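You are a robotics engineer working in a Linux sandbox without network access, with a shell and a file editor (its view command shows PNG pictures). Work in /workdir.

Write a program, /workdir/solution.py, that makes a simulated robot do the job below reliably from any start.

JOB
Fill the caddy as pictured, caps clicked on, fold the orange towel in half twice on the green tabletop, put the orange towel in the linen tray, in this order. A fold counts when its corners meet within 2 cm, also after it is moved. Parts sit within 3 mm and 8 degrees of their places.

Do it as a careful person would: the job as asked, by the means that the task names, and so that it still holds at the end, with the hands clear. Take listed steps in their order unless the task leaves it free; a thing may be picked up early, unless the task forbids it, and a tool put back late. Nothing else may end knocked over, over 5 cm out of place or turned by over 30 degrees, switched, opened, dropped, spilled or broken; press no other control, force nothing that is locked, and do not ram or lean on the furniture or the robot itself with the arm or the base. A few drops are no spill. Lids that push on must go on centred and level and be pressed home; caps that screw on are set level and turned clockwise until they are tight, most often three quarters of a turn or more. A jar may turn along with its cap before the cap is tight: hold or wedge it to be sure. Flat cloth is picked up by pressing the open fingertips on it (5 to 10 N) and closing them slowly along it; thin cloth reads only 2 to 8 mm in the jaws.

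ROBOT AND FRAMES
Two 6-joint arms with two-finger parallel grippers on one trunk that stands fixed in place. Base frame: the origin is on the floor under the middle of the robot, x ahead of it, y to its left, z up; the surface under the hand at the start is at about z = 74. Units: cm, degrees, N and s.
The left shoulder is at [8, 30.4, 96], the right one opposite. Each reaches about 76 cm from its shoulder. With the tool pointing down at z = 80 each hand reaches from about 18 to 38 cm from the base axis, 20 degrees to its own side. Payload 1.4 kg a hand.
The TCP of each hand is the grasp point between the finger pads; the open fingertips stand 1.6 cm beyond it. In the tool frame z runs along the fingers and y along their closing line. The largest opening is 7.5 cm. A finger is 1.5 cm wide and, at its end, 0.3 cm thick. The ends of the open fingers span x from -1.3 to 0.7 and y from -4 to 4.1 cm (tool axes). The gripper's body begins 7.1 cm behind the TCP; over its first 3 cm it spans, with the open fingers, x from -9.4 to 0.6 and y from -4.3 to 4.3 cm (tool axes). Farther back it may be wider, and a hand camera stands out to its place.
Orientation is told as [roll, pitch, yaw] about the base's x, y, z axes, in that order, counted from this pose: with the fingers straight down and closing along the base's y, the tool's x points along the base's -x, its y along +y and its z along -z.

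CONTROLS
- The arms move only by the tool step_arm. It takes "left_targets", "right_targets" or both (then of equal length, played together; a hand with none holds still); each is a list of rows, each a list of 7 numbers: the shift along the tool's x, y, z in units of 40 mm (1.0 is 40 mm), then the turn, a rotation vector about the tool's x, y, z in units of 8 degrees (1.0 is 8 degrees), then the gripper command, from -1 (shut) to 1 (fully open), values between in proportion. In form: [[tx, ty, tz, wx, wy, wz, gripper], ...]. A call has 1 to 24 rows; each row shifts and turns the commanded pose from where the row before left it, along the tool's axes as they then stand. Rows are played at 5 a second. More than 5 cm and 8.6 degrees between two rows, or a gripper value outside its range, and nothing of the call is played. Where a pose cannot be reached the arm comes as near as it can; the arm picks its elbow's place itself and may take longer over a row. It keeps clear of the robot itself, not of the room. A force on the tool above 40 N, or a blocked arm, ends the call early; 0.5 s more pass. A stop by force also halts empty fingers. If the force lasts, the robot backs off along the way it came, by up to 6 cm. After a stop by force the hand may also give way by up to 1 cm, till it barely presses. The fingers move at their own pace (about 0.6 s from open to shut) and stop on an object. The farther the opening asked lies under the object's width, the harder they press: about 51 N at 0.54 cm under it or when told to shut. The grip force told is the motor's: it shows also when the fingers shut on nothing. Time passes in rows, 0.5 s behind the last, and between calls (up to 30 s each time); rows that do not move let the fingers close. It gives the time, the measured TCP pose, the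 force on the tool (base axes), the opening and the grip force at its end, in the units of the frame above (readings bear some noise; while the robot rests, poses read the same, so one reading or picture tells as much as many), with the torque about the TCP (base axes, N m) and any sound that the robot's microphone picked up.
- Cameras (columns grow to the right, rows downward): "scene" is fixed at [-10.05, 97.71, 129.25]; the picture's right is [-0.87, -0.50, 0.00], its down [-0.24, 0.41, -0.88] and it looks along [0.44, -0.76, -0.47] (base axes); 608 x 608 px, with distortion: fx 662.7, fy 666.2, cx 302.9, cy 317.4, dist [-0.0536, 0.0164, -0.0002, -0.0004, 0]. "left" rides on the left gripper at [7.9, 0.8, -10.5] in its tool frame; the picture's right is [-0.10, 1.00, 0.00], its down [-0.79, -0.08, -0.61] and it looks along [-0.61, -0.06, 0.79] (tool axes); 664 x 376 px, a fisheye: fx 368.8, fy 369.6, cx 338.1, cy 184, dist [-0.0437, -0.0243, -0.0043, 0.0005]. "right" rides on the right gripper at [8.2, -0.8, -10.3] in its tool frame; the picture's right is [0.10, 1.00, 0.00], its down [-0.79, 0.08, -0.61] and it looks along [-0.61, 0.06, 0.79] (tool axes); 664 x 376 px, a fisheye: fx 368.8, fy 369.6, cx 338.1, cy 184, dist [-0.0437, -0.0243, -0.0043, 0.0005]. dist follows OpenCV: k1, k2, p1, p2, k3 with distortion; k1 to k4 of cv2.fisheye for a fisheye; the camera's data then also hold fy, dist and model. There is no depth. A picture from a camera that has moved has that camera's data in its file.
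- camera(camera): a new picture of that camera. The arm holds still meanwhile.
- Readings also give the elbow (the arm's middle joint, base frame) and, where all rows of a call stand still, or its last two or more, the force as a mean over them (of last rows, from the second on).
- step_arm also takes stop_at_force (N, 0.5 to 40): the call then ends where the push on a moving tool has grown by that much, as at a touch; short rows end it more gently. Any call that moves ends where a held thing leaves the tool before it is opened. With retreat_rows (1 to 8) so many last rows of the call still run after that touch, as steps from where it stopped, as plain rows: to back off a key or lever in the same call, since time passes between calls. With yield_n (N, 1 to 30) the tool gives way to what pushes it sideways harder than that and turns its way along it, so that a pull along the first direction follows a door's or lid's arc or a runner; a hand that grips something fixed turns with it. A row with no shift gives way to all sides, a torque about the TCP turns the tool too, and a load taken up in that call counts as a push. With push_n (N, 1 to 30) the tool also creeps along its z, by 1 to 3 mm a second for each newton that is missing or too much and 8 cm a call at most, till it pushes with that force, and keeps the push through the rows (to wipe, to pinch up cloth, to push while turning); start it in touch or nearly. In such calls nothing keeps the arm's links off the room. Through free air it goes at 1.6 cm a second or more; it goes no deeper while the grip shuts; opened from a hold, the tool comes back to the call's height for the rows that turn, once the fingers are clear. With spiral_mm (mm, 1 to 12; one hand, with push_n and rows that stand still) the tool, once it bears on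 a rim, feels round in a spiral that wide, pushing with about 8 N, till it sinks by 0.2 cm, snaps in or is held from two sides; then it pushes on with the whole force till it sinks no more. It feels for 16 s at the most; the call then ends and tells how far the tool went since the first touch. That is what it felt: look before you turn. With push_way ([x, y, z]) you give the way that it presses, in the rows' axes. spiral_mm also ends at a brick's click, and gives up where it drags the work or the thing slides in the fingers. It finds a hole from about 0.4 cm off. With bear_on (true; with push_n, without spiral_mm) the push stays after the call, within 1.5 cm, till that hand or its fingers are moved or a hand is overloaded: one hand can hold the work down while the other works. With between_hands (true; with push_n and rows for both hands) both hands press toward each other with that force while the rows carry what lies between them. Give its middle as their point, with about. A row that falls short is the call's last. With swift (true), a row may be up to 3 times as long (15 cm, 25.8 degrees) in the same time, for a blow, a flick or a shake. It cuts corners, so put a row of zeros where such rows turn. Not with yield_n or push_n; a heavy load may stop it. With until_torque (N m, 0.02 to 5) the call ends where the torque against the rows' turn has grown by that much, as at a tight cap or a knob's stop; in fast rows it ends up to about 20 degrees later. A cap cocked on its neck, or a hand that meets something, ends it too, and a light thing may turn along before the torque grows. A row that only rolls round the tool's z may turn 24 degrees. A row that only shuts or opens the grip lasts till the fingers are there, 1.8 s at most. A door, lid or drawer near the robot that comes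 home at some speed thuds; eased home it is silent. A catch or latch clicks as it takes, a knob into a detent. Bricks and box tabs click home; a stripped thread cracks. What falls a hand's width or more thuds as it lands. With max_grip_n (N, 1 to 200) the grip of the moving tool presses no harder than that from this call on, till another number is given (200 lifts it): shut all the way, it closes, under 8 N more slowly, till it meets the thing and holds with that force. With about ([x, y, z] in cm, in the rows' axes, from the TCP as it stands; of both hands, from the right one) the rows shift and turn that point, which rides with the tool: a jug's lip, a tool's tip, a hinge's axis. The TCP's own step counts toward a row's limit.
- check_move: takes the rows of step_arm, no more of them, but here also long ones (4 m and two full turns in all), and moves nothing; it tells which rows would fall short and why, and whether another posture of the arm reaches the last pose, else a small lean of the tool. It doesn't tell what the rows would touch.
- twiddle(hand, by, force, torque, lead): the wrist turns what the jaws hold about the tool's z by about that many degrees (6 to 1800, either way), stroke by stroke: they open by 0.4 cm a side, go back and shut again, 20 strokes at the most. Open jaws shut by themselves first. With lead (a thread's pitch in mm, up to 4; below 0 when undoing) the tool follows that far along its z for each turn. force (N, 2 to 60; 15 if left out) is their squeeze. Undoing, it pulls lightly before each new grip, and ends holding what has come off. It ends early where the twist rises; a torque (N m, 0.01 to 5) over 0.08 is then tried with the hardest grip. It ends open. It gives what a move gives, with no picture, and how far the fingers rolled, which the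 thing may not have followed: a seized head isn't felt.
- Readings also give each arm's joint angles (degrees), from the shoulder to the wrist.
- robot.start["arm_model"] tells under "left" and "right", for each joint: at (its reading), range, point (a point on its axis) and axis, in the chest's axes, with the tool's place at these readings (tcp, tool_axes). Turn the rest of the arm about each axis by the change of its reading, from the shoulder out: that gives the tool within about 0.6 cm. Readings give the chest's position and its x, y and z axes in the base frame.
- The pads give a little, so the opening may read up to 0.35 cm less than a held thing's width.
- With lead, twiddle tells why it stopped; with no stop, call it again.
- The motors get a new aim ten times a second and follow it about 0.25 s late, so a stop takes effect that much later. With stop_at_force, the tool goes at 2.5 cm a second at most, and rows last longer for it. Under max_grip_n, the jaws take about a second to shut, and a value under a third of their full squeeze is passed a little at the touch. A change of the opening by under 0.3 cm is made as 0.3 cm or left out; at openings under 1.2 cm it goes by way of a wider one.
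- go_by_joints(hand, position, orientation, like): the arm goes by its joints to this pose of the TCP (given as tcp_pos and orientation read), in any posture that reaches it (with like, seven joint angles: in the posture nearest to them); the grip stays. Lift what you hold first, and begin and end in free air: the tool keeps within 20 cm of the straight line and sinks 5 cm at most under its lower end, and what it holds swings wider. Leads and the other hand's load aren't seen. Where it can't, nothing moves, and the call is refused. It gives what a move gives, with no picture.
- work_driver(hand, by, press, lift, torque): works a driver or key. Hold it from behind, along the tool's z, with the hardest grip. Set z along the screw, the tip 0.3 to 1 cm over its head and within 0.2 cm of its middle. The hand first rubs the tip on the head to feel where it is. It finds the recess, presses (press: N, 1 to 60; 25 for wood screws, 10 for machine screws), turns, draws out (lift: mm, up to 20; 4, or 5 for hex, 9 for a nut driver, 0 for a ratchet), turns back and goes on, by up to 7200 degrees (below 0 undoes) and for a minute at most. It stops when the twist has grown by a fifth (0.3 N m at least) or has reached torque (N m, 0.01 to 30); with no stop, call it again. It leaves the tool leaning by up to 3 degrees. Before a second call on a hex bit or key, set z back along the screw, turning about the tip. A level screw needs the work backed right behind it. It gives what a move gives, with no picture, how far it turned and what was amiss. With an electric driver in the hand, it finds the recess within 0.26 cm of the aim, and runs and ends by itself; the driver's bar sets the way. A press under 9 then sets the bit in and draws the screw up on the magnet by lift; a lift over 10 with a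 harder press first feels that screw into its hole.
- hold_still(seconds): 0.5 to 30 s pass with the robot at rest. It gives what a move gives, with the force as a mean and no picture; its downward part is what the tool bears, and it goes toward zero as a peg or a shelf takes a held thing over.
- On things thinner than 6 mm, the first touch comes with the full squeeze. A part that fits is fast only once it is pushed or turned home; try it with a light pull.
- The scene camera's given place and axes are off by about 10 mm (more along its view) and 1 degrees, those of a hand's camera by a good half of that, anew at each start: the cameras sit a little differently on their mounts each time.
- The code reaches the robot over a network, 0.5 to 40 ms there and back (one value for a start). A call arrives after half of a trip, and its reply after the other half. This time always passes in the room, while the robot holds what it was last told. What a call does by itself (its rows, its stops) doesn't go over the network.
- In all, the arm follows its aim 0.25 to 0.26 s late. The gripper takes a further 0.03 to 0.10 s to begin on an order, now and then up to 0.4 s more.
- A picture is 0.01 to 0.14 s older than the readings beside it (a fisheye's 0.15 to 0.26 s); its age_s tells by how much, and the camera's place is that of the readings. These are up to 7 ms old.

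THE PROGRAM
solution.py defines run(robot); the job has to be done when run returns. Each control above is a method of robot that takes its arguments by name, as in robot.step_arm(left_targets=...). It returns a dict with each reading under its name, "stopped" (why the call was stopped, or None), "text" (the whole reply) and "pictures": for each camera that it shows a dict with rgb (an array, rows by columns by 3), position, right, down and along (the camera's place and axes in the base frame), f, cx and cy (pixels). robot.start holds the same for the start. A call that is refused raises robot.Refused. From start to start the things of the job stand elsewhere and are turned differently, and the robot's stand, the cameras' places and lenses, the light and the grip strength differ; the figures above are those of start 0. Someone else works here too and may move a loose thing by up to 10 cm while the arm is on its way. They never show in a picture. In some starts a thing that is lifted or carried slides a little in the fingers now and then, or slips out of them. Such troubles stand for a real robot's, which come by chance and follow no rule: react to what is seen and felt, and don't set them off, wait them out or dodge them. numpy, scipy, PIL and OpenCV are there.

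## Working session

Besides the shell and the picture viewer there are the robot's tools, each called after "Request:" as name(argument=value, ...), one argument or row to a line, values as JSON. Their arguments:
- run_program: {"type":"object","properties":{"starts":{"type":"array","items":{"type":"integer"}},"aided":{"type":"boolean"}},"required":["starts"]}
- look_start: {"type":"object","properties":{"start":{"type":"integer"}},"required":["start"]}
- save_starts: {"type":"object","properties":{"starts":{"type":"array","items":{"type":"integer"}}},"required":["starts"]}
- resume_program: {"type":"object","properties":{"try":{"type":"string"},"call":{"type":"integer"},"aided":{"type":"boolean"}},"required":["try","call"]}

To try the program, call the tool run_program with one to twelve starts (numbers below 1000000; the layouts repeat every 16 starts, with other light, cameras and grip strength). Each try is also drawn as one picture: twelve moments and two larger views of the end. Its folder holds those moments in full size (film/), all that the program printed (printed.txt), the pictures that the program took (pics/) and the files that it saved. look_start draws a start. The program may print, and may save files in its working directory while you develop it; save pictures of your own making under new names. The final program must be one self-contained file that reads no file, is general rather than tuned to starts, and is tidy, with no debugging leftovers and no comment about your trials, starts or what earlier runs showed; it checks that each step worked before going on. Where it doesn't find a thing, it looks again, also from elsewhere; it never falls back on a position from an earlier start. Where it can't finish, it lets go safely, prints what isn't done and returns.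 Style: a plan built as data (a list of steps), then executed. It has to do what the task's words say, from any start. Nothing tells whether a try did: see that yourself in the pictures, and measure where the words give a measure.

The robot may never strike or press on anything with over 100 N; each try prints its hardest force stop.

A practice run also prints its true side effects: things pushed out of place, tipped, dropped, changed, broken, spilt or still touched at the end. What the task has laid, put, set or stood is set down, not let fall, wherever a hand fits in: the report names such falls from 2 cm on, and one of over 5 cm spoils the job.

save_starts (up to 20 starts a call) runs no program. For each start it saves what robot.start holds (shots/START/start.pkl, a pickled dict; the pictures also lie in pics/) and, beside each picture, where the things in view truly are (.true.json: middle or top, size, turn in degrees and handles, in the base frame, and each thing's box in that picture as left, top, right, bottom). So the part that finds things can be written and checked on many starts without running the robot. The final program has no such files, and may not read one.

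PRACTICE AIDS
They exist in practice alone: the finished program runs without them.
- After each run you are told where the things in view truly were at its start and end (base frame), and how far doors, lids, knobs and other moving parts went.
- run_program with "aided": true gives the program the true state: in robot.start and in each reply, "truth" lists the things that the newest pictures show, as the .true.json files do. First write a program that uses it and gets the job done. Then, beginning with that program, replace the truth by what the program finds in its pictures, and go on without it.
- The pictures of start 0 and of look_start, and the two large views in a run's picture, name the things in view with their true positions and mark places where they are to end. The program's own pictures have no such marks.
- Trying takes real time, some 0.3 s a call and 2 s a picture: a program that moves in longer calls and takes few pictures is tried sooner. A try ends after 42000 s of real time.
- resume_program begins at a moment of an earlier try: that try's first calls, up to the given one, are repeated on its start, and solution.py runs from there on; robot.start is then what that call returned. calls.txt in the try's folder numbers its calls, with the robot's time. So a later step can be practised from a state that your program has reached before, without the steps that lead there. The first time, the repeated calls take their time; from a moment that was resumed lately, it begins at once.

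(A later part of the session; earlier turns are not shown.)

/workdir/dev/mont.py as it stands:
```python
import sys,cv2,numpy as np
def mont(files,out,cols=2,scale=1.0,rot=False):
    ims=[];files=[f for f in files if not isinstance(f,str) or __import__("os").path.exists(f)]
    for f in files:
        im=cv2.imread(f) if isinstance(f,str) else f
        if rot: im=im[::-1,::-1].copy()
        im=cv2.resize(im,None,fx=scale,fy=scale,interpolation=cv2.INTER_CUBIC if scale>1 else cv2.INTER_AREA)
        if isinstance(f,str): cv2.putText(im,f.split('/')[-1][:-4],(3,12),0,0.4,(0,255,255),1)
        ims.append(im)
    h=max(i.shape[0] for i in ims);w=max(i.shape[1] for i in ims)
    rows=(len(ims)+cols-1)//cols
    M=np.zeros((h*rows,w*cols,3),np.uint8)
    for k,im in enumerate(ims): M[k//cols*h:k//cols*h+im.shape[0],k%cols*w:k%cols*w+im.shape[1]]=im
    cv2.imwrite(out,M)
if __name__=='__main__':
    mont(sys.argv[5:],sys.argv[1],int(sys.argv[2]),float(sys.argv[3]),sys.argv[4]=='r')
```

```bash
cd /workdir && cat src/70_cloth.py src/75_hands.py src/78_bench.py src/90_plan.py
```

```text
# ---------------------------------------------------------------- the towel in pictures

CLOTH = 0.5
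PACE = 0.15

# A corner of the towel's outline: its point, the ways of its two edges (the cloth lies anticlockwise from
# the first), how far it is from being a sharp meeting of straight edges, and how far from it other cloth lies on top.
Corner = namedtuple("Corner", "point edges flaw clear")


def inward(corner):
    return unit(corner.edges[0] + corner.edges[1])


def line_through(points):
    """The middle, direction and scatter of points that lie along a line."""
    middle = points.mean(axis=0)
    _, spread, axes = np.linalg.svd(points - middle, full_matrices=False)
    return middle, axes[0] * np.sign(axes[0] @ (points[-1] - points[0])), spread[1] / math.sqrt(len(points))


def meeting(a, along_a, b, along_b):
    return a + along_a * cross(b - a, along_b)[2] / (cross(along_a, along_b)[2] or 1e-9)


class Silhouette:
    """The towel's outline in a picture, laid on the table: evenly spaced points, anticlockwise from above."""

    def __init__(self, view, thick=CLOTH):
        self.view = view
        core = cv2.morphologyEx((view.labels == ORANGE).astype(np.uint8), cv2.MORPH_OPEN, np.ones((5, 5), np.uint8))
        rim = (cv2.dilate(core, np.ones((11, 11), np.uint8)) > 0) & (view.ruddy > 0.27) & (view.labels != UNSEEN)
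        self.mask, self.loops = np.zeros(core.shape, np.uint8), []
        for contour in cv2.findContours(rim.astype(np.uint8), cv2.RETR_EXTERNAL, cv2.CHAIN_APPROX_NONE)[0]:
            if cv2.contourArea(contour) > 250:
                self.trace(contour, thick)

    def trace(self, contour, thick):
        view, pixels = self.view, contour[:, 0].astype(float)
        smooth = ndimage.gaussian_filter1d(pixels, 2.0, axis=0, mode="wrap")
        normals = unit(np.roll(smooth, -1, axis=0) - np.roll(smooth, 1, axis=0))[:, ::-1] * (-1, 1)
        pixels = ndimage.gaussian_filter1d(pixels, 0.8, axis=0, mode="wrap") + 0.3 * normals
        foot = view.on_level(pixels, TABLE_Z)
        if np.median(foot[:, 0]) > 85 or np.median(np.abs(foot[:, 1])) > 75:
            return
        cv2.fillPoly(self.mask, [contour], 1)
        beyond = np.array([view.labels_at(pixels + reach * normals) for reach in (3, 6, 9)])
        free = (beyond != UNSEEN).all(axis=0) & view.showing(1 << TABLE | 1 << DARK, beyond).any(axis=0)
        ground = view.on_level(smooth, TABLE_Z)
        out = cross(np.roll(ground, -1, axis=0) - np.roll(ground, 1, axis=0), UP[None])
        turned_away = np.einsum("ij,ij->i", out, foot - view.eye) > 0
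        points = view.on_level(pixels, TABLE_Z + thick * ndimage.uniform_filter1d(turned_away * 1.0, 3, mode="wrap"))
        points[:, 2] = TABLE_Z
        run = np.r_[0, np.cumsum(np.minimum(np.linalg.norm(np.diff(points, axis=0), axis=1), 3.0))]
        even = np.arange(0, run[-1], PACE)
        self.loops.append((np.column_stack([np.interp(even, run, axis) for axis in points.T]), np.interp(even, run, free) > 0.99))

    def border(self):
        """The points at which the towel meets the bare table."""
        return np.vstack([np.zeros((0, 3))] + [points[free] for points, free in self.loops])

    def covers(self, points):
        """For points on the table: 1 where the towel shows, 0 where something else does, nan where nothing does."""
        pixels = self.view.project(points)
        shown = self.view.sample(self.mask, pixels.reshape(1, -1, 2)).reshape(pixels.shape[:-1])
        return np.where(self.view.labels_at(pixels) == UNSEEN, np.nan, shown)

    def seams(self):
        """The points at which an edge of the cloth lies on other cloth. It shows as a thin dark line."""
        light = np.log(cv2.GaussianBlur(self.view.rgb[..., :2].sum(axis=2), (0, 0), 1.0) + 8)
        dark = cv2.morphologyEx(light, cv2.MORPH_BLACKHAT, cv2.getStructuringElement(cv2.MORPH_ELLIPSE, (11, 11))) > 0.07
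        inner = cv2.erode(self.mask * (self.view.labels == ORANGE), np.ones((9, 9), np.uint8))
        lines, _ = ndimage.label(dark * inner)
        rows, columns = np.nonzero((lines > 0) & (np.bincount(lines.ravel())[lines] > 40))
        points, border = self.view.on_level(np.c_[columns, rows][::4], TABLE_Z + CLOTH), self.border()
        return points[cdist(points, border).min(axis=1, initial=99) > 1.2]

    def corners(self, reach=3.0):
        """Where two straight edges meet at about a right angle, the plainest first."""
        found, far, seams = [], round(reach / PACE), self.seams()
        for points, free in self.loops:
            if len(points) < 4 * far:
                continue
            ahead, behind = (unit(np.roll(points, -k, axis=0) - points) for k in (far // 2, -far // 2))
            bend = np.degrees(np.arctan2(cross(ahead, behind)[:, 2], np.einsum("ij,ij->i", ahead, behind))) % 360
            for i in np.flatnonzero((bend == ndimage.minimum_filter1d(bend, far, mode="wrap")) & (bend < 135)):
                sides = [np.arange(i + 3 * way, i + far * way, way) % len(points) for way in (1, -1)]
                sides = [side[:np.argmin(np.r_[free[side], False])] for side in sides]
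                if min(map(len, sides)) > 0.45 * far and free[i]:
                    (a, first, rough_a), (b, second, rough_b) = (line_through(points[side]) for side in sides)
                    point, angle = meeting(a, first, b, second), (bearing(second) - bearing(first)) % 360
                    blunt = np.linalg.norm(points[np.arange(i - 4, i + 5) % len(points)] - point, axis=1).min()
                    flaw = blunt + 4 * (rough_a + rough_b) + abs(angle - 90) / 60
                    found.append(Corner(point, np.array([first, second]), flaw, cdist([point], seams).min(initial=99)))
        return sorted(found, key=lambda corner: corner.flaw)


class Footprint:
    """The part of the table that the towel covers, as far as several pictures agree on it."""

    GRID = lattice((10, 85), (-70, 35), (TABLE_Z + 0.3,) * 2, 0.5).reshape(211, 151, 3)

    def __init__(self, silhouettes):
        votes = np.array([silhouette.covers(self.GRID) for silhouette in silhouettes])
        parts, count = ndimage.label(ndimage.binary_opening((votes == 1).any(axis=0) & ~(votes == 0).any(axis=0)))
        self.mask = parts == 1 + np.argmax(np.bincount(parts.ravel(), minlength=2)[1:])
        self.points = self.GRID[self.mask] * (1, 1, 0) + TABLE_Z * UP
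        self.area = 0.25 * len(self.points)
        if self.area < 60:
            raise Trouble("the towel does not show")
        self.middle = self.points.mean(axis=0)

    def ends(self):
        """The two points that lie farthest apart."""
        hull = self.points[ConvexHull(self.points[:, :2]).vertices]
        return hull[list(np.unravel_index(cdist(hull, hull).argmax(), (len(hull),) * 2))]

    def rectangle(self):
        """The smallest rectangle around it: its middle, the way and the lengths of its sides, and how well it is filled."""
        corners = np.pad(cv2.boxPoints(cv2.minAreaRect(self.points[:, :2].astype(np.float32))), ((0, 0), (0, 1))).astype(float)
        long, short = sorted((corners[1] - corners[0], corners[2] - corners[1]), key=norm, reverse=True)
        size = norm(long) + 0.3, norm(short) + 0.3
        return level(corners.mean(axis=0)), unit(long), size, self.area / (size[0] * size[1])

    def ends_towards(self, way):
        """Points of the outline, a few centimetres apart, from the one that lies farthest some way."""
        rim, ends = self.GRID[self.mask & ~ndimage.binary_erosion(self.mask)], []
        for point in rim[np.argsort(-rim @ way)]:
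            if (point - self.middle) @ way > 0 and all(norm(point - end) > 2.5 for end in ends):
                ends.append(level(point))
        return ends

    def outward(self, point):
        """The way out of the towel at a point of its outline."""
        return unit(level(point) - self.points[np.linalg.norm(self.points - level(point), axis=1) < 7].mean(axis=0))
# ---------------------------------------------------------------- hands on cloth

TIP = vec(-0.12, 0.0, 1.65)
PRESS = 6.0

# A pinch: where the finger on the cloth stands, the way to the other finger, how far off that one starts,
# the hand's yaw and pitch, and the number of layers to take.
Pinch = namedtuple("Pinch", "point out opening yaw pitch layers")


def level(point, z=TABLE_Z):
    return vec(point[0], point[1], z)


def hand_at(tip, yaw, roll=0.0, pitch=0.0):
    """The hand with its fingertips at a point, rolled about a level line along its yaw."""
    R = tool_axes(roll, 0, yaw) @ TOOL_DOWN @ tool_axes(0, pitch, 0)
    return pose(vec(*tip) - R @ TIP, R)


def within_twist(arm, point, yaw):
    """The nearest yaw that the wrist can turn to at a point."""
    straight = bearing(point - arm.kin.points[0])
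    return straight + float(np.clip(wrap(yaw - straight), -110, 110))


def tip_of(arm):
    return apply(arm.pose(), TIP)


def leant_out(arm, T, margin=3.0, hinged=False):
    """A pose leant about the fingertips, away from the shoulder, as far as the arm needs to reach it.

    A hinged hand only rolls, so that cloth still hangs straight from it.
    """
    tip = T @ pose(TIP)
    axis = cross(unit((tip[:3, 3] - arm.kin.points[0]) * (1, 1, 0)), UP)
    if hinged:
        axis = unit(T[:3, 0] * (1, 1, 0) * (T[:3, 0] @ axis))
    for lean in (*range(0, 80, 2), *range(-2, -30, -2)):
        leant = nudged(tip, np.r_[0, 0, 0, math.radians(lean) * axis]) @ pose(-TIP)
        if arm.reaches(leant, margin=margin):
            return leant
    raise Trouble(f"the {arm.name} hand cannot reach {tip[:3, 3].round(1)}")


class Hands:
    """Moves the two hands past each other, and pinches up cloth."""

    def __init__(self, rig, scene):
        self.rig, self.scene = rig, scene

    def other(self, arm):
        return self.rig.left if arm is self.rig.right else self.rig.right

    def steer(self, goals, step=2.5, hinged=False, **options):
        """Take the fingertips on straight lines through lists of poses."""
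        poses = {arm: [arm.pose()] for arm in goals}
        for ends in zip(*goals.values()):
            ends = {arm: leant_out(arm, T, 2.0, hinged) for arm, T in zip(goals, ends)}
            count = max(steps_between(poses[arm][-1], T, step) for arm, T in ends.items())
            for arm, T in ends.items():
                A, B = poses[arm][-1] @ pose(TIP), T @ pose(TIP)
                poses[arm] += [leant_out(arm, blend(A, B, (i + 1) / count) @ pose(-TIP), 0.5, hinged) for i in range(count)]
        paths = {arm: arm.along(poses[arm][1:]) for arm in goals}
        arm = next(iter(goals))
        theirs = paths.get(self.other(arm), itertools.repeat(None))
        gap = min(apart(arm, T, self.other(arm), q) for T, q in zip(poses[arm][1:], theirs))
        if gap < 2:  #D
            note("APART", gap)
        if gap < 0:
            raise Trouble("the hands would meet")
        for arm in goals:
            gaps = [clearance(self.scene, T, arm.opening, (self.scene.tray,)) for T in poses[arm]]
            if min(gaps) < 1:  #D
                note("NEAR", arm.name, min(gaps), poses[arm][np.argmin(gaps)][:3, 3])
            if min(gaps) < min(gaps[0], 0) - 0.5:
                raise Trouble(f"something is in the {arm.name} hand's way")
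        self.rig.play(paths, **options)

    def stand_by(self, arm):
        park(self.rig, arm)

    @staticmethod
    def pinching(pinch, width):
        """The hand in a pinch, at a width of its jaws. It is rolled so that the outer finger is on the table."""
        side = np.sign(heading(pinch.yaw + 90) @ pinch.out)
        slope = 0.44 * pinch.layers / max(width, 4.4)
        middle = pinch.point + (pinch.out * math.sqrt(1 - slope ** 2) + UP * slope) * width / 2
        return hand_at(middle, pinch.yaw, -side * math.degrees(math.asin(slope)), pinch.pitch)

    def plan(self, arm, point, out, opening, yaws=None, pitch=-15, layers=1):
        """The most comfortable pinch that the hand has room for, or None."""
        if yaws is None:
            yaws = sorted((wrap(bearing(out) + turn) for turn in (90, -90)), key=lambda yaw: abs(yaw - facing(arm, point)))
        for yaw, lean in itertools.product(yaws, (0, -5, -10, 5, -15, 10, -20, 15, -25, 20, -30, 25, 30, 35, 40)):
            pinch = Pinch(level(point), out, opening, yaw, pitch + lean, layers)
            wide, shut = self.pinching(pinch, opening), self.pinching(pinch, 0.0)
            poses = wide, shut, self.pinching(pinch, 4.4), shifted(wide, 4 * UP)
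            if (arm.reaches(*poses) and clearance(self.scene, wide, opening) > 0.7
                    and min(apart(arm, T, self.other(arm)) for T in poses) > 1.0):
                return pinch
        return None

    def hover(self, arm, pinch, height):
        """Come in from the hand's own side, to a height above a pinch."""
        T = shifted(self.pinching(pinch, pinch.opening), height * UP)
        aside = unit((tip_of(arm) - T[:3, 3]) * (1, 1, 0)) * min(5.0, norm((tip_of(arm) - T[:3, 3])[:2]))
        self.steer({arm: [*filter(arm.reaches, [shifted(T, aside + 3 * UP)]), T]}, 3.0, opening=pinch.opening, rest=2)

    def pinch(self, arm, pinch):
        """Pin the cloth with one finger and sweep its edge up with the other. Returns whether the hand holds it."""
        rig = self.rig
        rig.move(arm, self.pinching(pinch, pinch.opening), 0.7)
        rig.play({arm: [arm.goal] * 2}, push=-PRESS * UP, rest=1, max_grip_n=200)
        for _ in range(4):
            widths = np.linspace(arm.opening, 0, 2 + int(arm.opening / 0.45))[1:]
            try:
                rig.play({arm: arm.along([self.pinching(pinch, width) for width in widths])}, 0.0, -PRESS * UP, rest=2)
                break
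            except Stopped:
                note("STOP", arm.name, arm.force, arm.width, tip_of(arm))
                arm.adrift, arm.opening = False, arm.width
        rig.play({arm: [arm.goal] + arm.line(shifted(self.pinching(pinch, 0.0), 2 * UP), 0.7, arm.goal)}, rest=1)
        note("pinched", arm.name, pinch.point[:2], round(pinch.yaw), pinch.pitch, arm.width)
        return self.holds(arm)

    def let_go(self, pinches):
        """Open as the pinches were shut, so that the inner fingers stay put and the edges fall flat. Then rise."""
        opening = min(pinch.opening for pinch in pinches.values())
        widths = np.linspace(0, opening, 11)[1:]
        self.rig.play({arm: arm.along([leant_out(arm, self.pinching(pinch, width), 0.5) for width in widths])
                       for arm, pinch in pinches.items()}, opening, rest=4)
        self.steer({arm: [shifted(arm.pose(), 3 * UP)] for arm in pinches}, 1.0, rest=2)

    @staticmethod
    def holds(arm):
        return arm.opening < 0.1 and 0.12 < arm.width < 3.5
# ---------------------------------------------------------------- room for the towel

# A patch: the corners of what the cloth covers, and the places that the left hand and the right hand come to.
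Patch = namedtuple("Patch", "corners left right")
SPREADING = Patch([(-5, 25), (-5, -25), (17, -22), (19, 22)], [(-11, 24), (15, 22)], [(-11, -24), (15, -22)])
FOLDING = Patch([(0, 25), (0, -25), (17, -25), (17, 25)], [(-3, 23), (17, 23)], [(-3, -23), (17, -23), (9, 18)])


def covered(patch):
    """Points all over a patch."""
    a, b, c, d = np.pad(patch.corners, ((0, 0), (0, 1)))
    return np.linspace(np.linspace(a, b, 17), np.linspace(d, c, 17), 7).reshape(-1, 3)


def find_bench(rig, room, patch):
    """The place on the table at which a patch has most room, within easy reach of the hands."""
    places, found = lattice((20, 58), (-32, 16), (TABLE_Z, TABLE_Z), 1.0)[:, None], []
    for yaw in range(-30, 41, 5):
        R = turn_z(yaw)
        gaps = room(places + covered(patch) @ R.T)
        cost = np.exp(-gaps / 2).max(axis=1) + np.exp(-gaps / 2).mean(axis=1) + abs(yaw) / 150
        for arm, stances in zip(rig.arms, (patch.left, patch.right)):
            points = places + np.pad(stances, ((0, 0), (0, 1))) @ R.T
            x, y, _ = np.moveaxis(points - arm.kin.points[0], -1, 0)
            out, twist = np.hypot(x, y), arm.side * (np.degrees(np.arctan2(y, x)) - yaw)
            cost += (np.maximum(out - 44, 0) ** 2 / 400 + np.maximum(19 - out, 0) ** 2 / 30
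                     + np.maximum(23 - points[..., 0], 0) ** 2 / 20 + np.maximum(twist - 18, 0) ** 2 / 500).sum(axis=1)
        found.append((cost.min(), on_table(*places[cost.argmin(), 0, :2], yaw)))
    return min(found, key=lambda entry: entry[0])[1]


def find_lane(arm, room):
    """The two ends of the longest clear way along which a hand can draw the towel over the table towards its own side."""
    found, steps = [], np.arange(0, 55, 2.0)
    for ahead, way in itertools.product(range(22, 37, 2), range(30, 101, 4)):
        points = vec(ahead, arm.side * (ahead - 44) / 2, TABLE_Z) + np.outer(steps, heading(arm.side * way))
        out = np.linalg.norm((points - arm.kin.points[0])[:, :2], axis=1)
        for count in range(18, len(steps)):
            lack = np.interp(steps[:count + 1] / steps[count], (0, 0.25, 0.55, 1), (4, 9, 9, 4)) - room(points[:count + 1])
            awkward = max(0, out[count] - 52, 22 - out[:count + 1].min())
            found.append((steps[count] - 4 * max(0, lack.max()) - 0.1 * lack.max() - 3 * awkward, points[[0, count]]))
    return max(found, key=lambda entry: entry[0])[1]


def out_of_the_way(scene, thing, needed):
    """Places for a small thing that keep clear of some points, the nearest first."""
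    spots = lattice((29, 50), (14, 62), (TABLE_Z, TABLE_Z), 3.0)
    spots = spots[(cdist(spots, needed).min(axis=1) > 10) & (scene.room(thing)(spots) > 6)]
    spots = spots[np.argsort(np.linalg.norm(spots - thing.pose()[:3, 3], axis=1))]
    return [on_table(*spot[:2], thing.spot[2]) for spot in spots[:8]]
# ---------------------------------------------------------------- the plan

# A step: its name, how it is done, how the hands are made safe when it fails, how often it may fail,
# the step that it builds on, and the step to go back to when the earlier work has come undone.
Step = namedtuple("Step", "name action recover tries needs restart", defaults=(2, None, None))


def plan(rig):
    scene = Scene(rig)
    filler, folder = Filler(rig, scene), Folder(rig, scene)
    return [
        Step("look over the table", filler.begin, filler.recover),
        *(Step(f"seat the {seat.thing}", functools.partial(filler.fill, seat), filler.recover) for seat in SEATS),
        Step("find the towel", folder.survey, folder.recover),
        Step("slide the tray aside", folder.make_room, folder.recover, 2, "find the towel"),
        Step("stand the coin holder aside", lambda: filler.make_room(folder.needed()), filler.recover, 2, "find the towel"),
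        Step("spread the towel", folder.spread, folder.recover, 8, "find the towel"),
        Step("fold the towel once", folder.fold_lengthwise, folder.recover, 5, "spread the towel", "spread the towel"),
        Step("fold the towel again", folder.fold_across, folder.recover, 5, "fold the towel once", "spread the towel"),
        Step("put the towel in the tray", folder.put_in_tray, folder.recover, 5, "fold the towel again", "slide the tray aside"),
        Step("see that the towel lies in the tray", folder.check_in_tray, folder.recover, 2, "put the towel in the tray"),
        Step("put the tray back", folder.put_back, folder.recover),
        Step("put the coin holder back", filler.put_back, filler.recover),
        Step("take the hands away", filler.finish, filler.recover),
    ]


def attempt(name, action):
    """Do something, and return what went wrong, if anything did."""
    try:
        action()
    except Exception as trouble:
        print(f"{name}: {trouble}")
        note(" < ".join(f"{f.name}:{f.lineno}" for f in __import__("traceback").extract_tb(trouble.__traceback__)[::-1]))
        return trouble
    return None


def execute(steps):
    """Work through the steps. Returns the names of those that are not done."""
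    names = [step.name for step in steps]
    done, failures, index = {None}, dict.fromkeys(names, 0), 0
    while index < len(steps):
        step, index = steps[index], index + 1
        if step.needs not in done:
            continue
        note("STEP", step.name)
        trouble = attempt(step.name, step.action)
        if trouble is None:
            done.add(step.name)
            continue
        attempt("let go", step.recover)
        failures[step.name] += 1
        if failures[step.name] < step.tries:
            index = names.index(step.restart if isinstance(trouble, Undone) else step.name)
            done -= set(names[index:])
    return [name for name in names if name not in done]


def run(robot):
    left_over = execute(plan(Rig(robot)))
    print("Not done: " + "; ".join(left_over) if left_over else "All done.")
```

```bash
cd /workdir && cat dev/n1.py && cat dev/ov.py && cat dev/fb.sh && cat dev/tdbg.py
```

```text
"""does the free length before release predict the flap?"""
exec(open('/workdir/dev/ov.py').read())
exec(open('dev/f1.py').read().split('for f in')[0])
def folds():
    for f in sorted(glob.glob('runs/0[7-9]*/log.txt')+glob.glob('runs/[1-9]*/log.txt')):
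        run=f.split('/')[1]
        if not os.path.exists('runs/%s/snaps.pkl'%run) or not os.path.getsize('runs/%s/snaps.pkl'%run): continue
        there=None
        for l in open(f).read().splitlines():
            if re.search(r'\] there ',l): there=parse(l);n=int(re.search(r'\[(\d+)',l).group(1))
            if re.search(r's\d+ folded',l) and there is not None and parse(l):
                C,_,_=parse(l);T,HL,HR=there;out=[]
                for H in (HL,HR):
                    i=np.argsort(np.linalg.norm(T-H[:3],axis=1));top,bot=sorted(i[:2],key=lambda k:-T[k,2]);out.append((top,bot,H))
                al=C[out[0][1]]-C[out[1][1]];al[2]=0;al=unit(al)
                yield run,n,T,C,out,al,np.cross(al,UP);there=None
if __name__=='__main__':
  rows=[]
  for run,n,T,C,out,al,o in folds():
    for k,(top,bot,H) in enumerate(out):
        s='%s %3d %s w %.2f'%(run,n,'LR'[k],H[3]);r=[]
        for i in (n-3+k,n-1+k):
            try: v=oldview(run,i)
            except Exception as e: s+=' ERR %s'%e;continue
            S=Silhouette(v);tip=tip_of(v.arm);cs=[c for c in S.corners() if c.flaw<0.95 and norm(c.point-level(T[bot]))<4]
            if not cs or v.arm.name!=HANDS[k]: s+=' none';continue
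            c=cs[0].point;B=S.border()-c;x,y=B@o,B@al*(1-2*k)
            ell=[-np.median(x[(x<-8)&(np.abs(y+d)<1)]) for d in (1.5,5)]
            tx,tz=-(tip-c)@o,tip[2]-74
            free=[e+math.hypot(e-tx,tz-0.8) for e in ell]
            s+=' | ell %.1f %.1f tip %.1f %.1f free %.1f %.1f'%(*ell,tx,tz,*free);r+=free
        e=(C[top]-C[bot])@o;aim=-(H[:3]-c)@o
        print(s,'|| aim %.1f e %4.1f flap %.1f lowmove %.1f'%(aim,e,aim+e,(C[bot]-T[bot])@o),flush=True)
        if len(r)==4: rows.append([*r,H[3],aim+e])
  np.save('dev/n1.npy',rows)
"""offline views from a run's snapshots"""
import glob,pickle,sys,os,re,functools
sys.path.insert(0,'/workdir/dev')
from mont import mont
for f in sorted(glob.glob('/workdir/src/*.py')): exec(open(f).read())
def note(*a): pass
np.set_printoptions(suppress=True,linewidth=200,precision=2)
exec(open('/workdir/dev/res.py').read().replace("pickle.load(open('/workdir/runs/%s/snaps.pkl'%run,'rb'))","snaps(run)"))
@functools.cache
def snaps(run): return pickle.load(open('/workdir/runs/%s/snaps.pkl'%run,'rb'))
def oldview(run,i):
    run=glob.glob('/workdir/runs/%s*'%run)[0].split('/')[-1];s=snaps(run)[i]
    class Rb:
        start={}
        def camera(camera): return {'pictures':{camera:dict(s['pic'],rgb=cv2.imread('/workdir/runs/%s/r%03d.png'%(run,i))[...,::-1])}}
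    rig,sc,snap=resumed(Rb,[(run,i)]);return sc.look(getattr(rig,s['arm']))
def world(run,i):
    s=snaps(run)[i]
    class Rb:
        start={}
        def camera(camera): return {'pictures':{camera:dict(s['pic'],rgb=cv2.imread('/workdir/runs/%s/r%03d.png'%(run,i))[...,::-1])}}
    return resumed(Rb,[(run,i)])
def stepsnap(run,name):
    return [int(re.search(r'\[(\d+)',l).group(1)) for l in open('/workdir/runs/%s/log.txt'%run) if 'STEP '+name in l]
FULL=[r for r in ['072_start45','073_start50','073_start55','081_start64','081_start70','086_start65','086_start67','087_start68','087_start74','088_start72','088_start75','089_start73','089_start76','089_start78','089_start79'] if os.path.getsize('/workdir/runs/%s/snaps.pkl'%r)]
#!/bin/bash
# fb.sh "args of go_on" : the whole program with logging
cd /workdir; echo "def run(robot): go_on(robot,$1)" > dev/_run.py; dev/build.sh dev/dbg.py dev/res.py dev/tdbg.py dev/full.py dev/_run.py
TDBG={'n':0,'k':0,'obj':None}
class Counted:
    def __init__(s,robot): s.r=robot
    def __getattr__(s,name):
        f=getattr(s.r,name)
        if name in('start','Refused'): return f
        def g(**k):
            TDBG['n']+=1;r=f(**k)
            for t in r.get('truth') or []: TRUTH[t['name']]=t
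            return r
        return g
_snapshot=snapshot
def snapshot(sc):
    d=_snapshot(sc);d['call']=TDBG['n']+1;o=TDBG['obj']
    if o is not None:
        d['state']={k:copy.deepcopy({a.name:x and tuple(x) for a,x in v.items()} if k=='taken' else v) for k,v in vars(o).items() if k not in('rig','scene','hands','left','right','arms','poor_folds')}
    return d
def note(*a): _print('  [%d c%d]'%(len(SNAPS)-1,SNAPS[-1]['call'] if SNAPS else 0),*a,file=LOG,flush=True)
def truec(): return np.array(TRUTH['orange towel']['own_corners'])
def tell(label=''):
    t=TRUTH.get('orange towel');rig=TDBG['rig'];f=lambda v:' '.join('%.1f'%x for x in v)
    hands=['L',f(tip_of(rig.left)),rig.left.width,'R',f(tip_of(rig.right)),rig.right.width]
    if t is None: return note(label,*hands)
    C=truec();note(label,' | '.join(map(f,C)),'sides',f(np.linalg.norm(C-np.roll(C,-1,0),axis=1)),'open',t['lies_open'],*hands)
def shot(label=''):
    r=TDBG['rig'].robot.camera(camera='scene');cv2.imwrite('s%03d.png'%TDBG['k'],np.asarray(r['pictures']['scene']['rgb'])[...,::-1]);tell('s%d %s'%(TDBG['k'],label));TDBG['k']+=1
def begin(robot,runs=()):
    """a fresh rig, or the state of the snapshot that the try is resumed from"""
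    if len(robot.start.get('pictures') or ())>1:
        rig=Rig(Counted(robot));TDBG['rig']=rig;return rig,Scene(rig),None
    if not robot.start.get('pictures'):
        rig,sc,snap=resumed(robot,[RESUME[:2]]);rig.robot=Counted(robot);TDBG['rig']=rig;TDBG['n']=RESUME[2]
        for a in rig.arms: a.read(robot.start);a.restart(a.q);a.adrift=True;a.opening=a.width
        for a in rig.arms: rig.rise(a,a.pose()[2,3]+3)
        for t in snap['truth']: TRUTH[t['name']]=t
        return rig,sc,snap
    name,pic=next(iter(robot.start['pictures'].items()))
    def unlike(run,i): return np.abs(cv2.imread('/workdir/runs/%s/r%03d.png'%(run,i))[...,::-1].astype(float)-pic['rgb']).mean()
    close=[(run,i) for run in runs for i,s in enumerate(pickle.load(open('/workdir/runs/%s/snaps.pkl'%run,'rb'))) if norm(vec(*s['pic']['position'])-pic['position'])<0.3]
    rig,sc,snap=resumed(robot,[min(close,key=lambda e:unlike(*e))]);rig.robot=Counted(robot);TDBG['rig']=rig;TDBG['n']=snap.get('call',0)
    for t in snap['truth']: TRUTH[t['name']]=t
    return rig,sc,snap
def adopt(obj,snap):
    TDBG['obj']=obj
    for k,v in (snap or {}).get('state',{}).items(): setattr(obj,k,{getattr(obj.rig,a):x and Corner(*x) for a,x in v.items()} if k=='taken' else v)
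    return obj
```

```bash
cd /workdir && cat src/60_parts.py
```

```text
# ---------------------------------------------------------------- filling the caddy

SURVEY = [(36, 28, 96, 0, 0), (22, 46, 98, 0, 0), (23, 14, 98, 0, 0), (30, 40, 98, 0, 80), (30, 22, 98, 0, -70),
          (40, 50, 96, -10, 0), (42, 8, 96, -10, 0), (28, 22, 98, 0, 95), (24, 54, 98, 5, 35), (26, 4, 96, 0, -30)]
PARK = {"left": (30, 44, 99, -10, 0), "right": (28, -42, 99, -10, 0)}
LIFT, LOW_LIFT = 3.0, 1.2
PECKS = [0, -0.1, 0.1, 0, -0.22, 0.22, 0]

# The toe's way in: how far it is drawn past its place, how far it dips under the rim, and the share of the lean.
TOE_FIRST = [(-0.38, 0.1, 1), (-0.33, 0.4, 1), (-0.1, 0.45, 1), (0.13, 0.48, 1), (0.33, 0.5, 1),
             (0.33, 0.55, 0.75), (0.28, 0.62, 0.5), (0.22, 0.7, 0.25), (0.15, 0.82, 0)]

# A seat: what goes in, onto what and where, how it is taken, how far below the rim it ends, the point of its
# bottom that goes in first, the lean (degrees about x and y) that makes that point the lowest, the way it is
# then drawn against the wall, and whether it clicks.
Seat = namedtuple("Seat", "thing base at grip depth toe lean draw clicks", defaults=((0, 0, 0),) * 3 + (False,))


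def station(x, y, z, pitch, yaw):
    return pose((x, y, z), tool_axes(0, pitch, yaw))


def park(rig, arm):
    """Take a hand out of the way, and aim it afresh, since its aim drifts over many rows."""
    place = station(*PARK[arm.name])
    if arm.adrift or arm.opening < WIDEST or norm(difference(arm.pose(), place)[:3]) > 2:
        rig.travel(arm, place, 93.0, WIDEST)
        arm.adrift = True
        rig.settle(arm)


def clicked(sounds):
    return "snap" in sounds or "click" in sounds


class Filler:
    """Takes the loose parts with the left hand and seats them."""

    def __init__(self, rig, scene):
        self.rig, self.scene, self.arm = rig, scene, rig.left
        self.seat = self.thing = self.base = self.hold = self.home = self.holder_was = None

    def begin(self):
        park(self.rig, self.rig.right)
        self.survey()

    def finish(self):
        for arm in self.rig.arms:
            park(self.rig, arm)

    def look(self, wanted=None):
        view = self.scene.look(self.arm)
        for thing in self.scene.held_by(self.arm):
            if not self.is_holding():
                raise Trouble(f"the {thing.name} has left the fingers")
            self.scene.measure_held(view, thing)
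        return self.scene.update(view, wanted)

    def is_holding(self):
        return max(0.07, self.hold.width - 0.6) < self.arm.width < self.hold.width + 0.14

    def survey(self, wanted=None, least=3):
        """Look over the table from one place after another, and closely at each hint, until the things are found."""
        scene, arm = self.scene, self.arm
        places = [station(*place) for place in SURVEY if arm.reaches(station(*place))]
        for count in range(24):
            missing = [thing for thing in wanted or scene.things.values() if not thing.found and thing is not scene.tray]
            if count >= least and not missing:
                return
            if count == max(least, 1):
                scene.glance()
            hinted = [thing.holder or thing for thing in missing if (thing.holder or thing).hints]
            if count >= least and hinted and count % 3 < 2:
                spot = hinted[0].hints.pop(0)
                hinted[0].hints = [other for other in hinted[0].hints if norm((other - spot)[:2]) > 3]
                try:
                    place = vantage(scene, arm, vec(*spot[:2], TABLE_Z + hinted[0].height / 2), CRUISE + 2, -15)
                except Trouble:
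                    continue
            elif places:
                place = places.pop(0)
            else:
                continue
            self.rig.travel(arm, place, 93.0, WIDEST)
            self.look()

    def fill(self, seat):
        """Seat a part, starting over when it was moved, has slipped or does not go in."""
        self.seat, self.thing, self.base = seat, self.scene.things[seat.thing], self.scene.things[seat.base]
        if self.base is not self.scene.caddy and not self.base.seated:
            raise Trouble(f"the {self.base.name} is not in its place")
        tried, staged = [], False
        for _ in range(8):
            self.survey([self.thing, self.base], 0)
            if not (self.thing.found and self.base.found):
                raise Trouble(f"the {self.thing.name} is not to be found")
            try:
                rim = seat.depth * UP
                ways_in = [pose(rim + 3 * UP), self.leant(rim + UP, 1), self.leant(rim - 0.5 * UP, 1)]
                hold = choose_hold(self.scene, self.arm, self.thing, seat.grip, self.base,
                                   self.base.pose() @ pose(seat.at), ways_in, tried)
                if hold is None or (hold.cost > 3.0 and not staged):
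                    staged = True
                    self.stage(tried)
                    continue
                self.take(hold, tried)
                self.bring()
                self.insert()
                fast = seat.clicks and self.press()
                self.release(self.base, pose(seat.at))
                self.check(fast)
                return
            except Trouble as trouble:
                print(f"{self.thing.name}: {trouble}")
                self.recover()
        raise Trouble(f"the {self.thing.name} would not go into its place")

    def stage(self, tried):
        """Move a thing that no one grip can take to its seat to where it is easier to get at."""
        spots = free_spots(self.scene, self.thing)[::3]
        self.carry([on_table(*spot[:2], yaw) for spot, yaw in zip(spots, (0, 30, -30, 60, -60, 0))], tried)

    def carry(self, places, tried, lift=LIFT):
        """Set the thing down at one of some places, if possible one with a clear way to it, and return that place."""
        holds = [choose_hold(self.scene, self.arm, self.thing, self.seat.grip, self.scene.caddy, place, [pose(4 * UP)], tried)
                 for place in places]
        ways = [(hold, place) for hold, place in zip(holds, places) if hold]
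        if not ways:
            raise Trouble("the hand has no room to take it")
        clear = ((hold, place) for hold, place in ways if self.low_way(self.thing.pose() @ hold.pick, place @ hold.place))
        hold, place = next(clear, ways[0])
        self.take(hold, tried, lift)
        self.home = None, None, place @ pose(R=self.upright())
        self.set_down()
        tried.clear()
        return place

    def low_way(self, start, end):
        """A clear way for the hand and the thing, low over the table: straight, or round the caddy's front. Or None."""
        room, height = self.scene.room(self.thing), end[2, 3] + LOW_LIFT
        start, end = (shifted(T, max(0.0, height - T[2, 3]) * UP) for T in (start, end))
        for ahead in range(52, 26, -3):
            bends = [start, *(shifted(T, (min(0.0, ahead - T[0, 3]), 0, 0)) for T in (start, end)), end]
            way = [blend(a, b, share) for a, b in zip(bends, bends[1:]) for share in np.linspace(0, 1, 1 + steps_between(a, b, 1.5))]
            gaps = room(np.array(way)[:, :3, 3])
            if (gaps.min() > np.clip(min(gaps[0], gaps[-1]) - 0.3, 2.7, 3.8) and self.arm.reaches(*way, margin=1.0)
                    and all(clearance(self.scene, T, 4.0, (self.thing,)) > 1.0 for T in way)):
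                return way
        return None

    def shift_holder(self, places):
        """Stand the coin's holder at one of some places, and see that it is there."""
        self.seat, self.thing, self.base = ASIDE, self.scene.things[ASIDE.thing], self.scene.caddy
        tried = []
        for _ in range(6):
            self.survey([self.thing], 0)
            if not self.thing.found:
                break
            try:
                goal = self.carry(places, tried, LOW_LIFT)[:3, 3]
                self.rig.travel(self.arm, vantage(self.scene, self.arm, goal, CRUISE - 2), CRUISE - 2, WIDEST)
                if self.spots(self.thing) and norm(self.thing.pose()[:3, 3] - goal) < 2:
                    return
            except Trouble as trouble:
                print(f"{self.thing.name}: {trouble}")
                self.recover()
        raise Trouble(f"the {self.thing.name} could not be moved")

    def make_room(self, needed):
        """Stand the coin's holder aside if it is near some points of the table."""
        holder = self.scene.things[ASIDE.thing]
        if self.scene.things["coin"].holder is not holder:
            holder.shape = holder.rough = EMPTY_HOLDER
        self.survey([holder], 0)
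        if holder.found and np.linalg.norm(needed - holder.pose()[:3, 3], axis=1).min() < 7:
            self.holder_was = holder.pose() if self.holder_was is None else self.holder_was
            self.shift_holder(out_of_the_way(self.scene, holder, needed))

    def put_back(self):
        if self.holder_was is not None:
            park(self.rig, self.rig.right)
            self.shift_holder([self.holder_was])

    def take(self, hold, tried, lift=LIFT):
        """Close in on the thing, looking at each stage, grip it and lift it."""
        rig, scene, arm, thing, grip = self.rig, self.scene, self.arm, self.thing, self.seat.grip
        self.hold = hold
        planned = thing.pose()
        tried.append((planned @ hold.pick)[:3, :3])
        _, pitch, yaw = tool_angles(tried[-1])
        rig.travel(arm, vantage(scene, arm, apply(planned, (0, 0, thing.height / 2)), CRUISE, pitch, yaw), CRUISE, WIDEST)
        for stage, rise in enumerate((thing.height - grip.height + 2.2, 0.0, 0.0)):
            if not self.spots(thing) and (not thing.found or (stage == 0 and len(tried) < 3)):
                raise Trouble("it does not show where it was")
            drift = difference(thing.pose(), planned)
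            if norm(drift[:3]) > 1.2 or norm(drift[3:]) > 0.2:
                tried.clear()
                raise Trouble("it has been moved")
            target = shifted(thing.pose() @ hold.pick, rise * UP)
            if stage == 0:
                rig.travel(arm, target, CRUISE, hold.opening)
            elif stage == 1:
                rig.move(arm, target, 1.0, rest=2)
            else:
                rig.trim(arm, target, within=0.12)
                rig.trim(arm, target, within=0.3)
        rig.set_jaws([arm], 0.0, rest=5, max_grip_n=grip.force)
        note("took", arm.width, vec(*hold.gaps, hold.cost), tool_angles(arm.pose()[:3, :3]), tool_angles((self.base.pose() @ hold.place)[:3, :3]), apply(inverse(arm.pose()), thing.pose()[:3, 3]) - inverse(hold.pick)[:3, 3])
        if not self.is_holding():
            if thing.holder is None:
                scene.forget(thing, thing.spot.copy(), 0.4, 4.0)
            raise Trouble("the fingers missed it")
        self.home = thing.holder, thing.offset, thing.pose()
        offset = inverse(arm.pose()) @ thing.pose()
        if thing.period:
            across = max((sign * axis for axis in offset[:3, :2].T for sign in (1, -1)), key=lambda axis: axis[1])
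            offset = nudged(offset, np.r_[0, 0, 0, cross(across, vec(0, 1, 0))])
        offset[1, 3] -= apply(offset, (0, 0, grip.height))[1]
        thing.put_on(arm, offset)
        rig.move(arm, shifted(arm.pose(), lift * UP), 1.0, rest=2)
        self.look()

    def spots(self, thing):
        """Look, and tell whether the thing showed."""
        if thing.holder is None or thing.holder.name == "coin holder":
            return (thing.holder or thing) in self.look(thing.holder or thing)
        view = self.scene.look(self.arm)
        unmasked = view.copy()
        self.scene.update(view)
        unmasked.pose = view.pose
        return self.scene.measure_seated(unmasked, thing)

    def carrying_level(self):
        return max(CRUISE, CRUISE - 2.5 + self.arm.pose()[2, 3] - self.thing.pose()[2, 3])

    def leant(self, shift, leaning):
        """The thing's pose in its seat's frame, for a shift of its toe and a share of its lean."""
        return pose(vec(*self.seat.toe) + shift, rot(np.radians(self.seat.lean) * leaning)) @ pose(-vec(*self.seat.toe))

    def upright(self):
        """How the thing will be turned in its seat."""
        R = (self.hold.place @ inverse(self.hold.pick))[:3, :3]
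        return R if self.thing.name == "coin" else turn_z(bearing(R[:, 0]))

    def hand_for(self, shift, leaning=0.0):
        seated = self.base.pose() @ pose(self.seat.at) @ self.leant(shift, leaning) @ pose(R=self.upright())
        return seated @ inverse(self.thing.offset)

    def foot(self):
        """Where the thing is, from its seat."""
        return apply(inverse(self.base.pose()), self.thing.pose()[:3, 3]) - self.seat.at

    def lower(self, shift, leaning=0.0, step=0.4, rest=0):
        self.rig.creep(self.arm, self.hand_for(shift, leaning), self.thing.offset[:3, 3], step, rest=rest)

    def bring(self):
        self.rig.travel(self.arm, self.hand_for((0, 0, self.seat.depth + 3.0)), self.carrying_level())
        self.look(self.scene.caddy)

    def insert(self):
        """Lower the thing into its seat. It goes in toe first, is drawn against the wall and stood up.

        Where it meets the rim, lift it, look again and try a little aside. A touch from below turns the wrist
        forward, so what is not drawn in is offered a little short.
        """
        arm, rim, way = self.arm, self.seat.depth * UP, vec(*self.seat.draw)
        probe, short = max(-0.1, self.seat.depth - 1.5) * UP, 0.0 if way.any() else -0.2
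        for peck in PECKS:
            aside = vec(short, peck, 0)
            start = aside - 0.38 * way + rim
            self.lower(start + UP, 1, 0.7, rest=2)
            self.look()
            self.lower(start + 0.35 * UP, 1)
            if way.any():
                poses = [self.hand_for(aside + slide * way + rim - dip * UP, lean) for slide, dip, lean in TOE_FIRST]
                self.rig.play({arm: arm.along(poses + [self.hand_for(aside + 0.08 * way + probe)])}, rest=2)
            else:
                self.rig.trim(arm, self.hand_for(start + 0.15 * UP), self.thing.offset[:3, 3], 0.16)
                self.lower(aside + probe, step=0.3, rest=2)
            self.look()
            x, y, z = self.foot()
            note("peck", aside, "seen", self.foot(), round(tilt_of(self.thing.pose()), 1), arm.force)
            sunk, tilt = self.seat.depth - z, tilt_of(self.thing.pose() @ pose(R=self.upright().T))
            if sunk > 0.9 or (sunk > 0.45 and math.hypot(x, y) < 0.5 and tilt < 4):
                if probe[2] > 0:
                    self.lower(vec(x, y, -0.1))
                return
            short = float(np.clip(short - 0.15 * np.sign(x) * (abs(x) > 0.45), -0.5, 0.2))
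            self.lower(aside + rim + 1.8 * UP, step=0.8)
        raise Trouble("it does not go in")

    def press(self):
        """Press straight down, harder and harder. Returns whether it clicked."""
        rig, arm = self.rig, self.arm
        rig.heard, rest = "", arm.here
        rig.set_jaws([arm], 0.0, max_grip_n=45)
        try:
            for push in (8, 14, 20, 25, 30, 34):
                rig.play({arm: [rest] * 2}, push=-push * UP, rest=2)
                note("press", push, self.foot(), arm.force, rig.heard)
                if clicked(rig.heard):
                    break
            rig.play({arm: [rest] * 3})
        except Stopped as stop:
            print(f"{self.thing.name}: {stop}")
        return clicked(rig.heard)

    def release(self, holder, offset):
        self.thing.put_on(holder, offset)
        self.rig.set_jaws([self.arm], min(WIDEST, self.arm.width + 0.7), rest=3)
        self.rig.rise(self.arm, max(CRUISE, self.arm.pose()[2, 3] + 5))

    def check(self, fast):
        """See that the thing sits in its place. One that lies on the rim stays known as it lies there."""
        thing = self.thing
        middle = apply(thing.pose(), (0, 0, thing.height / 2))
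        for pitch, yaw in ((-15, 0), (-10, -45), (-10, 45)):
            self.rig.travel(self.arm, vantage(self.scene, self.arm, middle, CRUISE, pitch, yaw), CRUISE, WIDEST)
            if self.spots(thing):
                x, y, z = self.foot()
                note("check", self.foot(), round(tilt_of(thing.pose()), 1), thing.offset[:3, 0], fast)
                astray = math.hypot(x, y) > 0.35 + 0.3 * self.seat.depth or z > 0.2 + 0.23 * self.seat.depth
                if not fast and (astray or tilt_of(thing.pose()) > 6):
                    raise Trouble("it sits askew")
                break
        else:  #D
            note("check failed")
        if self.seat.clicks and not fast:
            raise Trouble("it has not clicked")
        thing.put_on(self.base, pose(self.seat.at), seated=True)

    def set_down(self):
        """Put what the hand holds where it is at home."""
        rig, arm, thing = self.rig, self.arm, self.thing
        holder, offset, place = self.home
        try:
            goal = place @ inverse(thing.offset)
            way = self.low_way(arm.pose(), goal)
            if way and not arm.adrift:
                rig.play({arm: arm.along(way)}, rest=2)
            else:
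                rig.travel(arm, shifted(goal, 4 * UP), self.carrying_level())
            self.scene.measure_held(self.scene.look(arm), thing)
            rig.move(arm, shifted(place @ inverse(thing.offset), -0.15 * UP), 0.5, rest=1)
        except Trouble as trouble:
            print(f"{thing.name}: {trouble}")
        if holder is None:
            self.scene.forget(thing, (*thing.pose()[:2, 3], bearing(thing.pose()[:3, 0])), 0.4, 4.0)
        self.release(holder, offset)

    def recover(self):
        """Leave the hand empty and high. What it still holds is set down where it came from."""
        rig, arm, thing = self.rig, self.arm, self.thing
        if self.scene.held_by(arm) and self.is_holding():
            self.set_down()
            return
        if self.scene.held_by(arm):
            thing.hints = [vec(*thing.pose()[:2, 3], 0)]
            thing.lose()
        rig.set_jaws([arm], max(arm.width, self.hold.opening) if self.hold else WIDEST)
        rig.rise(arm, CRUISE)


BOTTLE_GRIP = Grip(6.6, PAD, {None: 3.8}, 20, 1.2, -10)
CAP_GRIP = Grip(1.3, PAD, {None: 2.7}, 25, 1.0, -10)
ASIDE = Seat("coin holder", None, None, Grip(0.85, PAD, {0: HOLDER_FOOT}, 20, 2.0, -5), 0.0)
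SEATS = [*(Seat(f"{name} bottle", "caddy", (*at, FLOOR), BOTTLE_GRIP, 2.57, (-1.89, 0, 0), (0, -9, 0), (-1, 0, 0))
           for name, at in RINGS.items()),
         *(Seat(f"{name} cap", f"{name} bottle", (0, 0, COLLAR), CAP_GRIP, 1.16, (-0.95, 0, 0), (0, -9, 0), (1, 0, 0), True)
           for name in RINGS),
         Seat("soap", "caddy", (*SOAP_DISH, FLOOR), Grip(2.3, PAD, {0: 5.0, 90: 3.5}, 15, 1.0, -28, -25), 0.87,
              (-1.7, 2.5, 0), (-8, -12.5, 0), (-1, 0.7, 0)),
         Seat("brush", "caddy", (*BRUSH_DISH, FLOOR), Grip(2.3, PAD, {0: 6.4, 90: 2.4}, 15, 1.0, -28, -25), 0.87,
              (-1.2, 3.2, 0), (-6.3, -17, 0), (-1, 0.7, 0)),
         Seat("mug", "caddy", (*MUG_RING, FLOOR), Grip(5.6, PAD, {None: 4.85}, 12, 1.2, -20), 1.57,
              (-2.15, 0, 0), (0, -7, 0), (-1, 0, 0)),
         Seat("coin", "caddy", (*SLOT, FLOOR + 1.3), Grip(0.0, PAD + (0.4, 0, 1.05), {0: 0.2}, 15, 1.0, -15), 1.22)]
```

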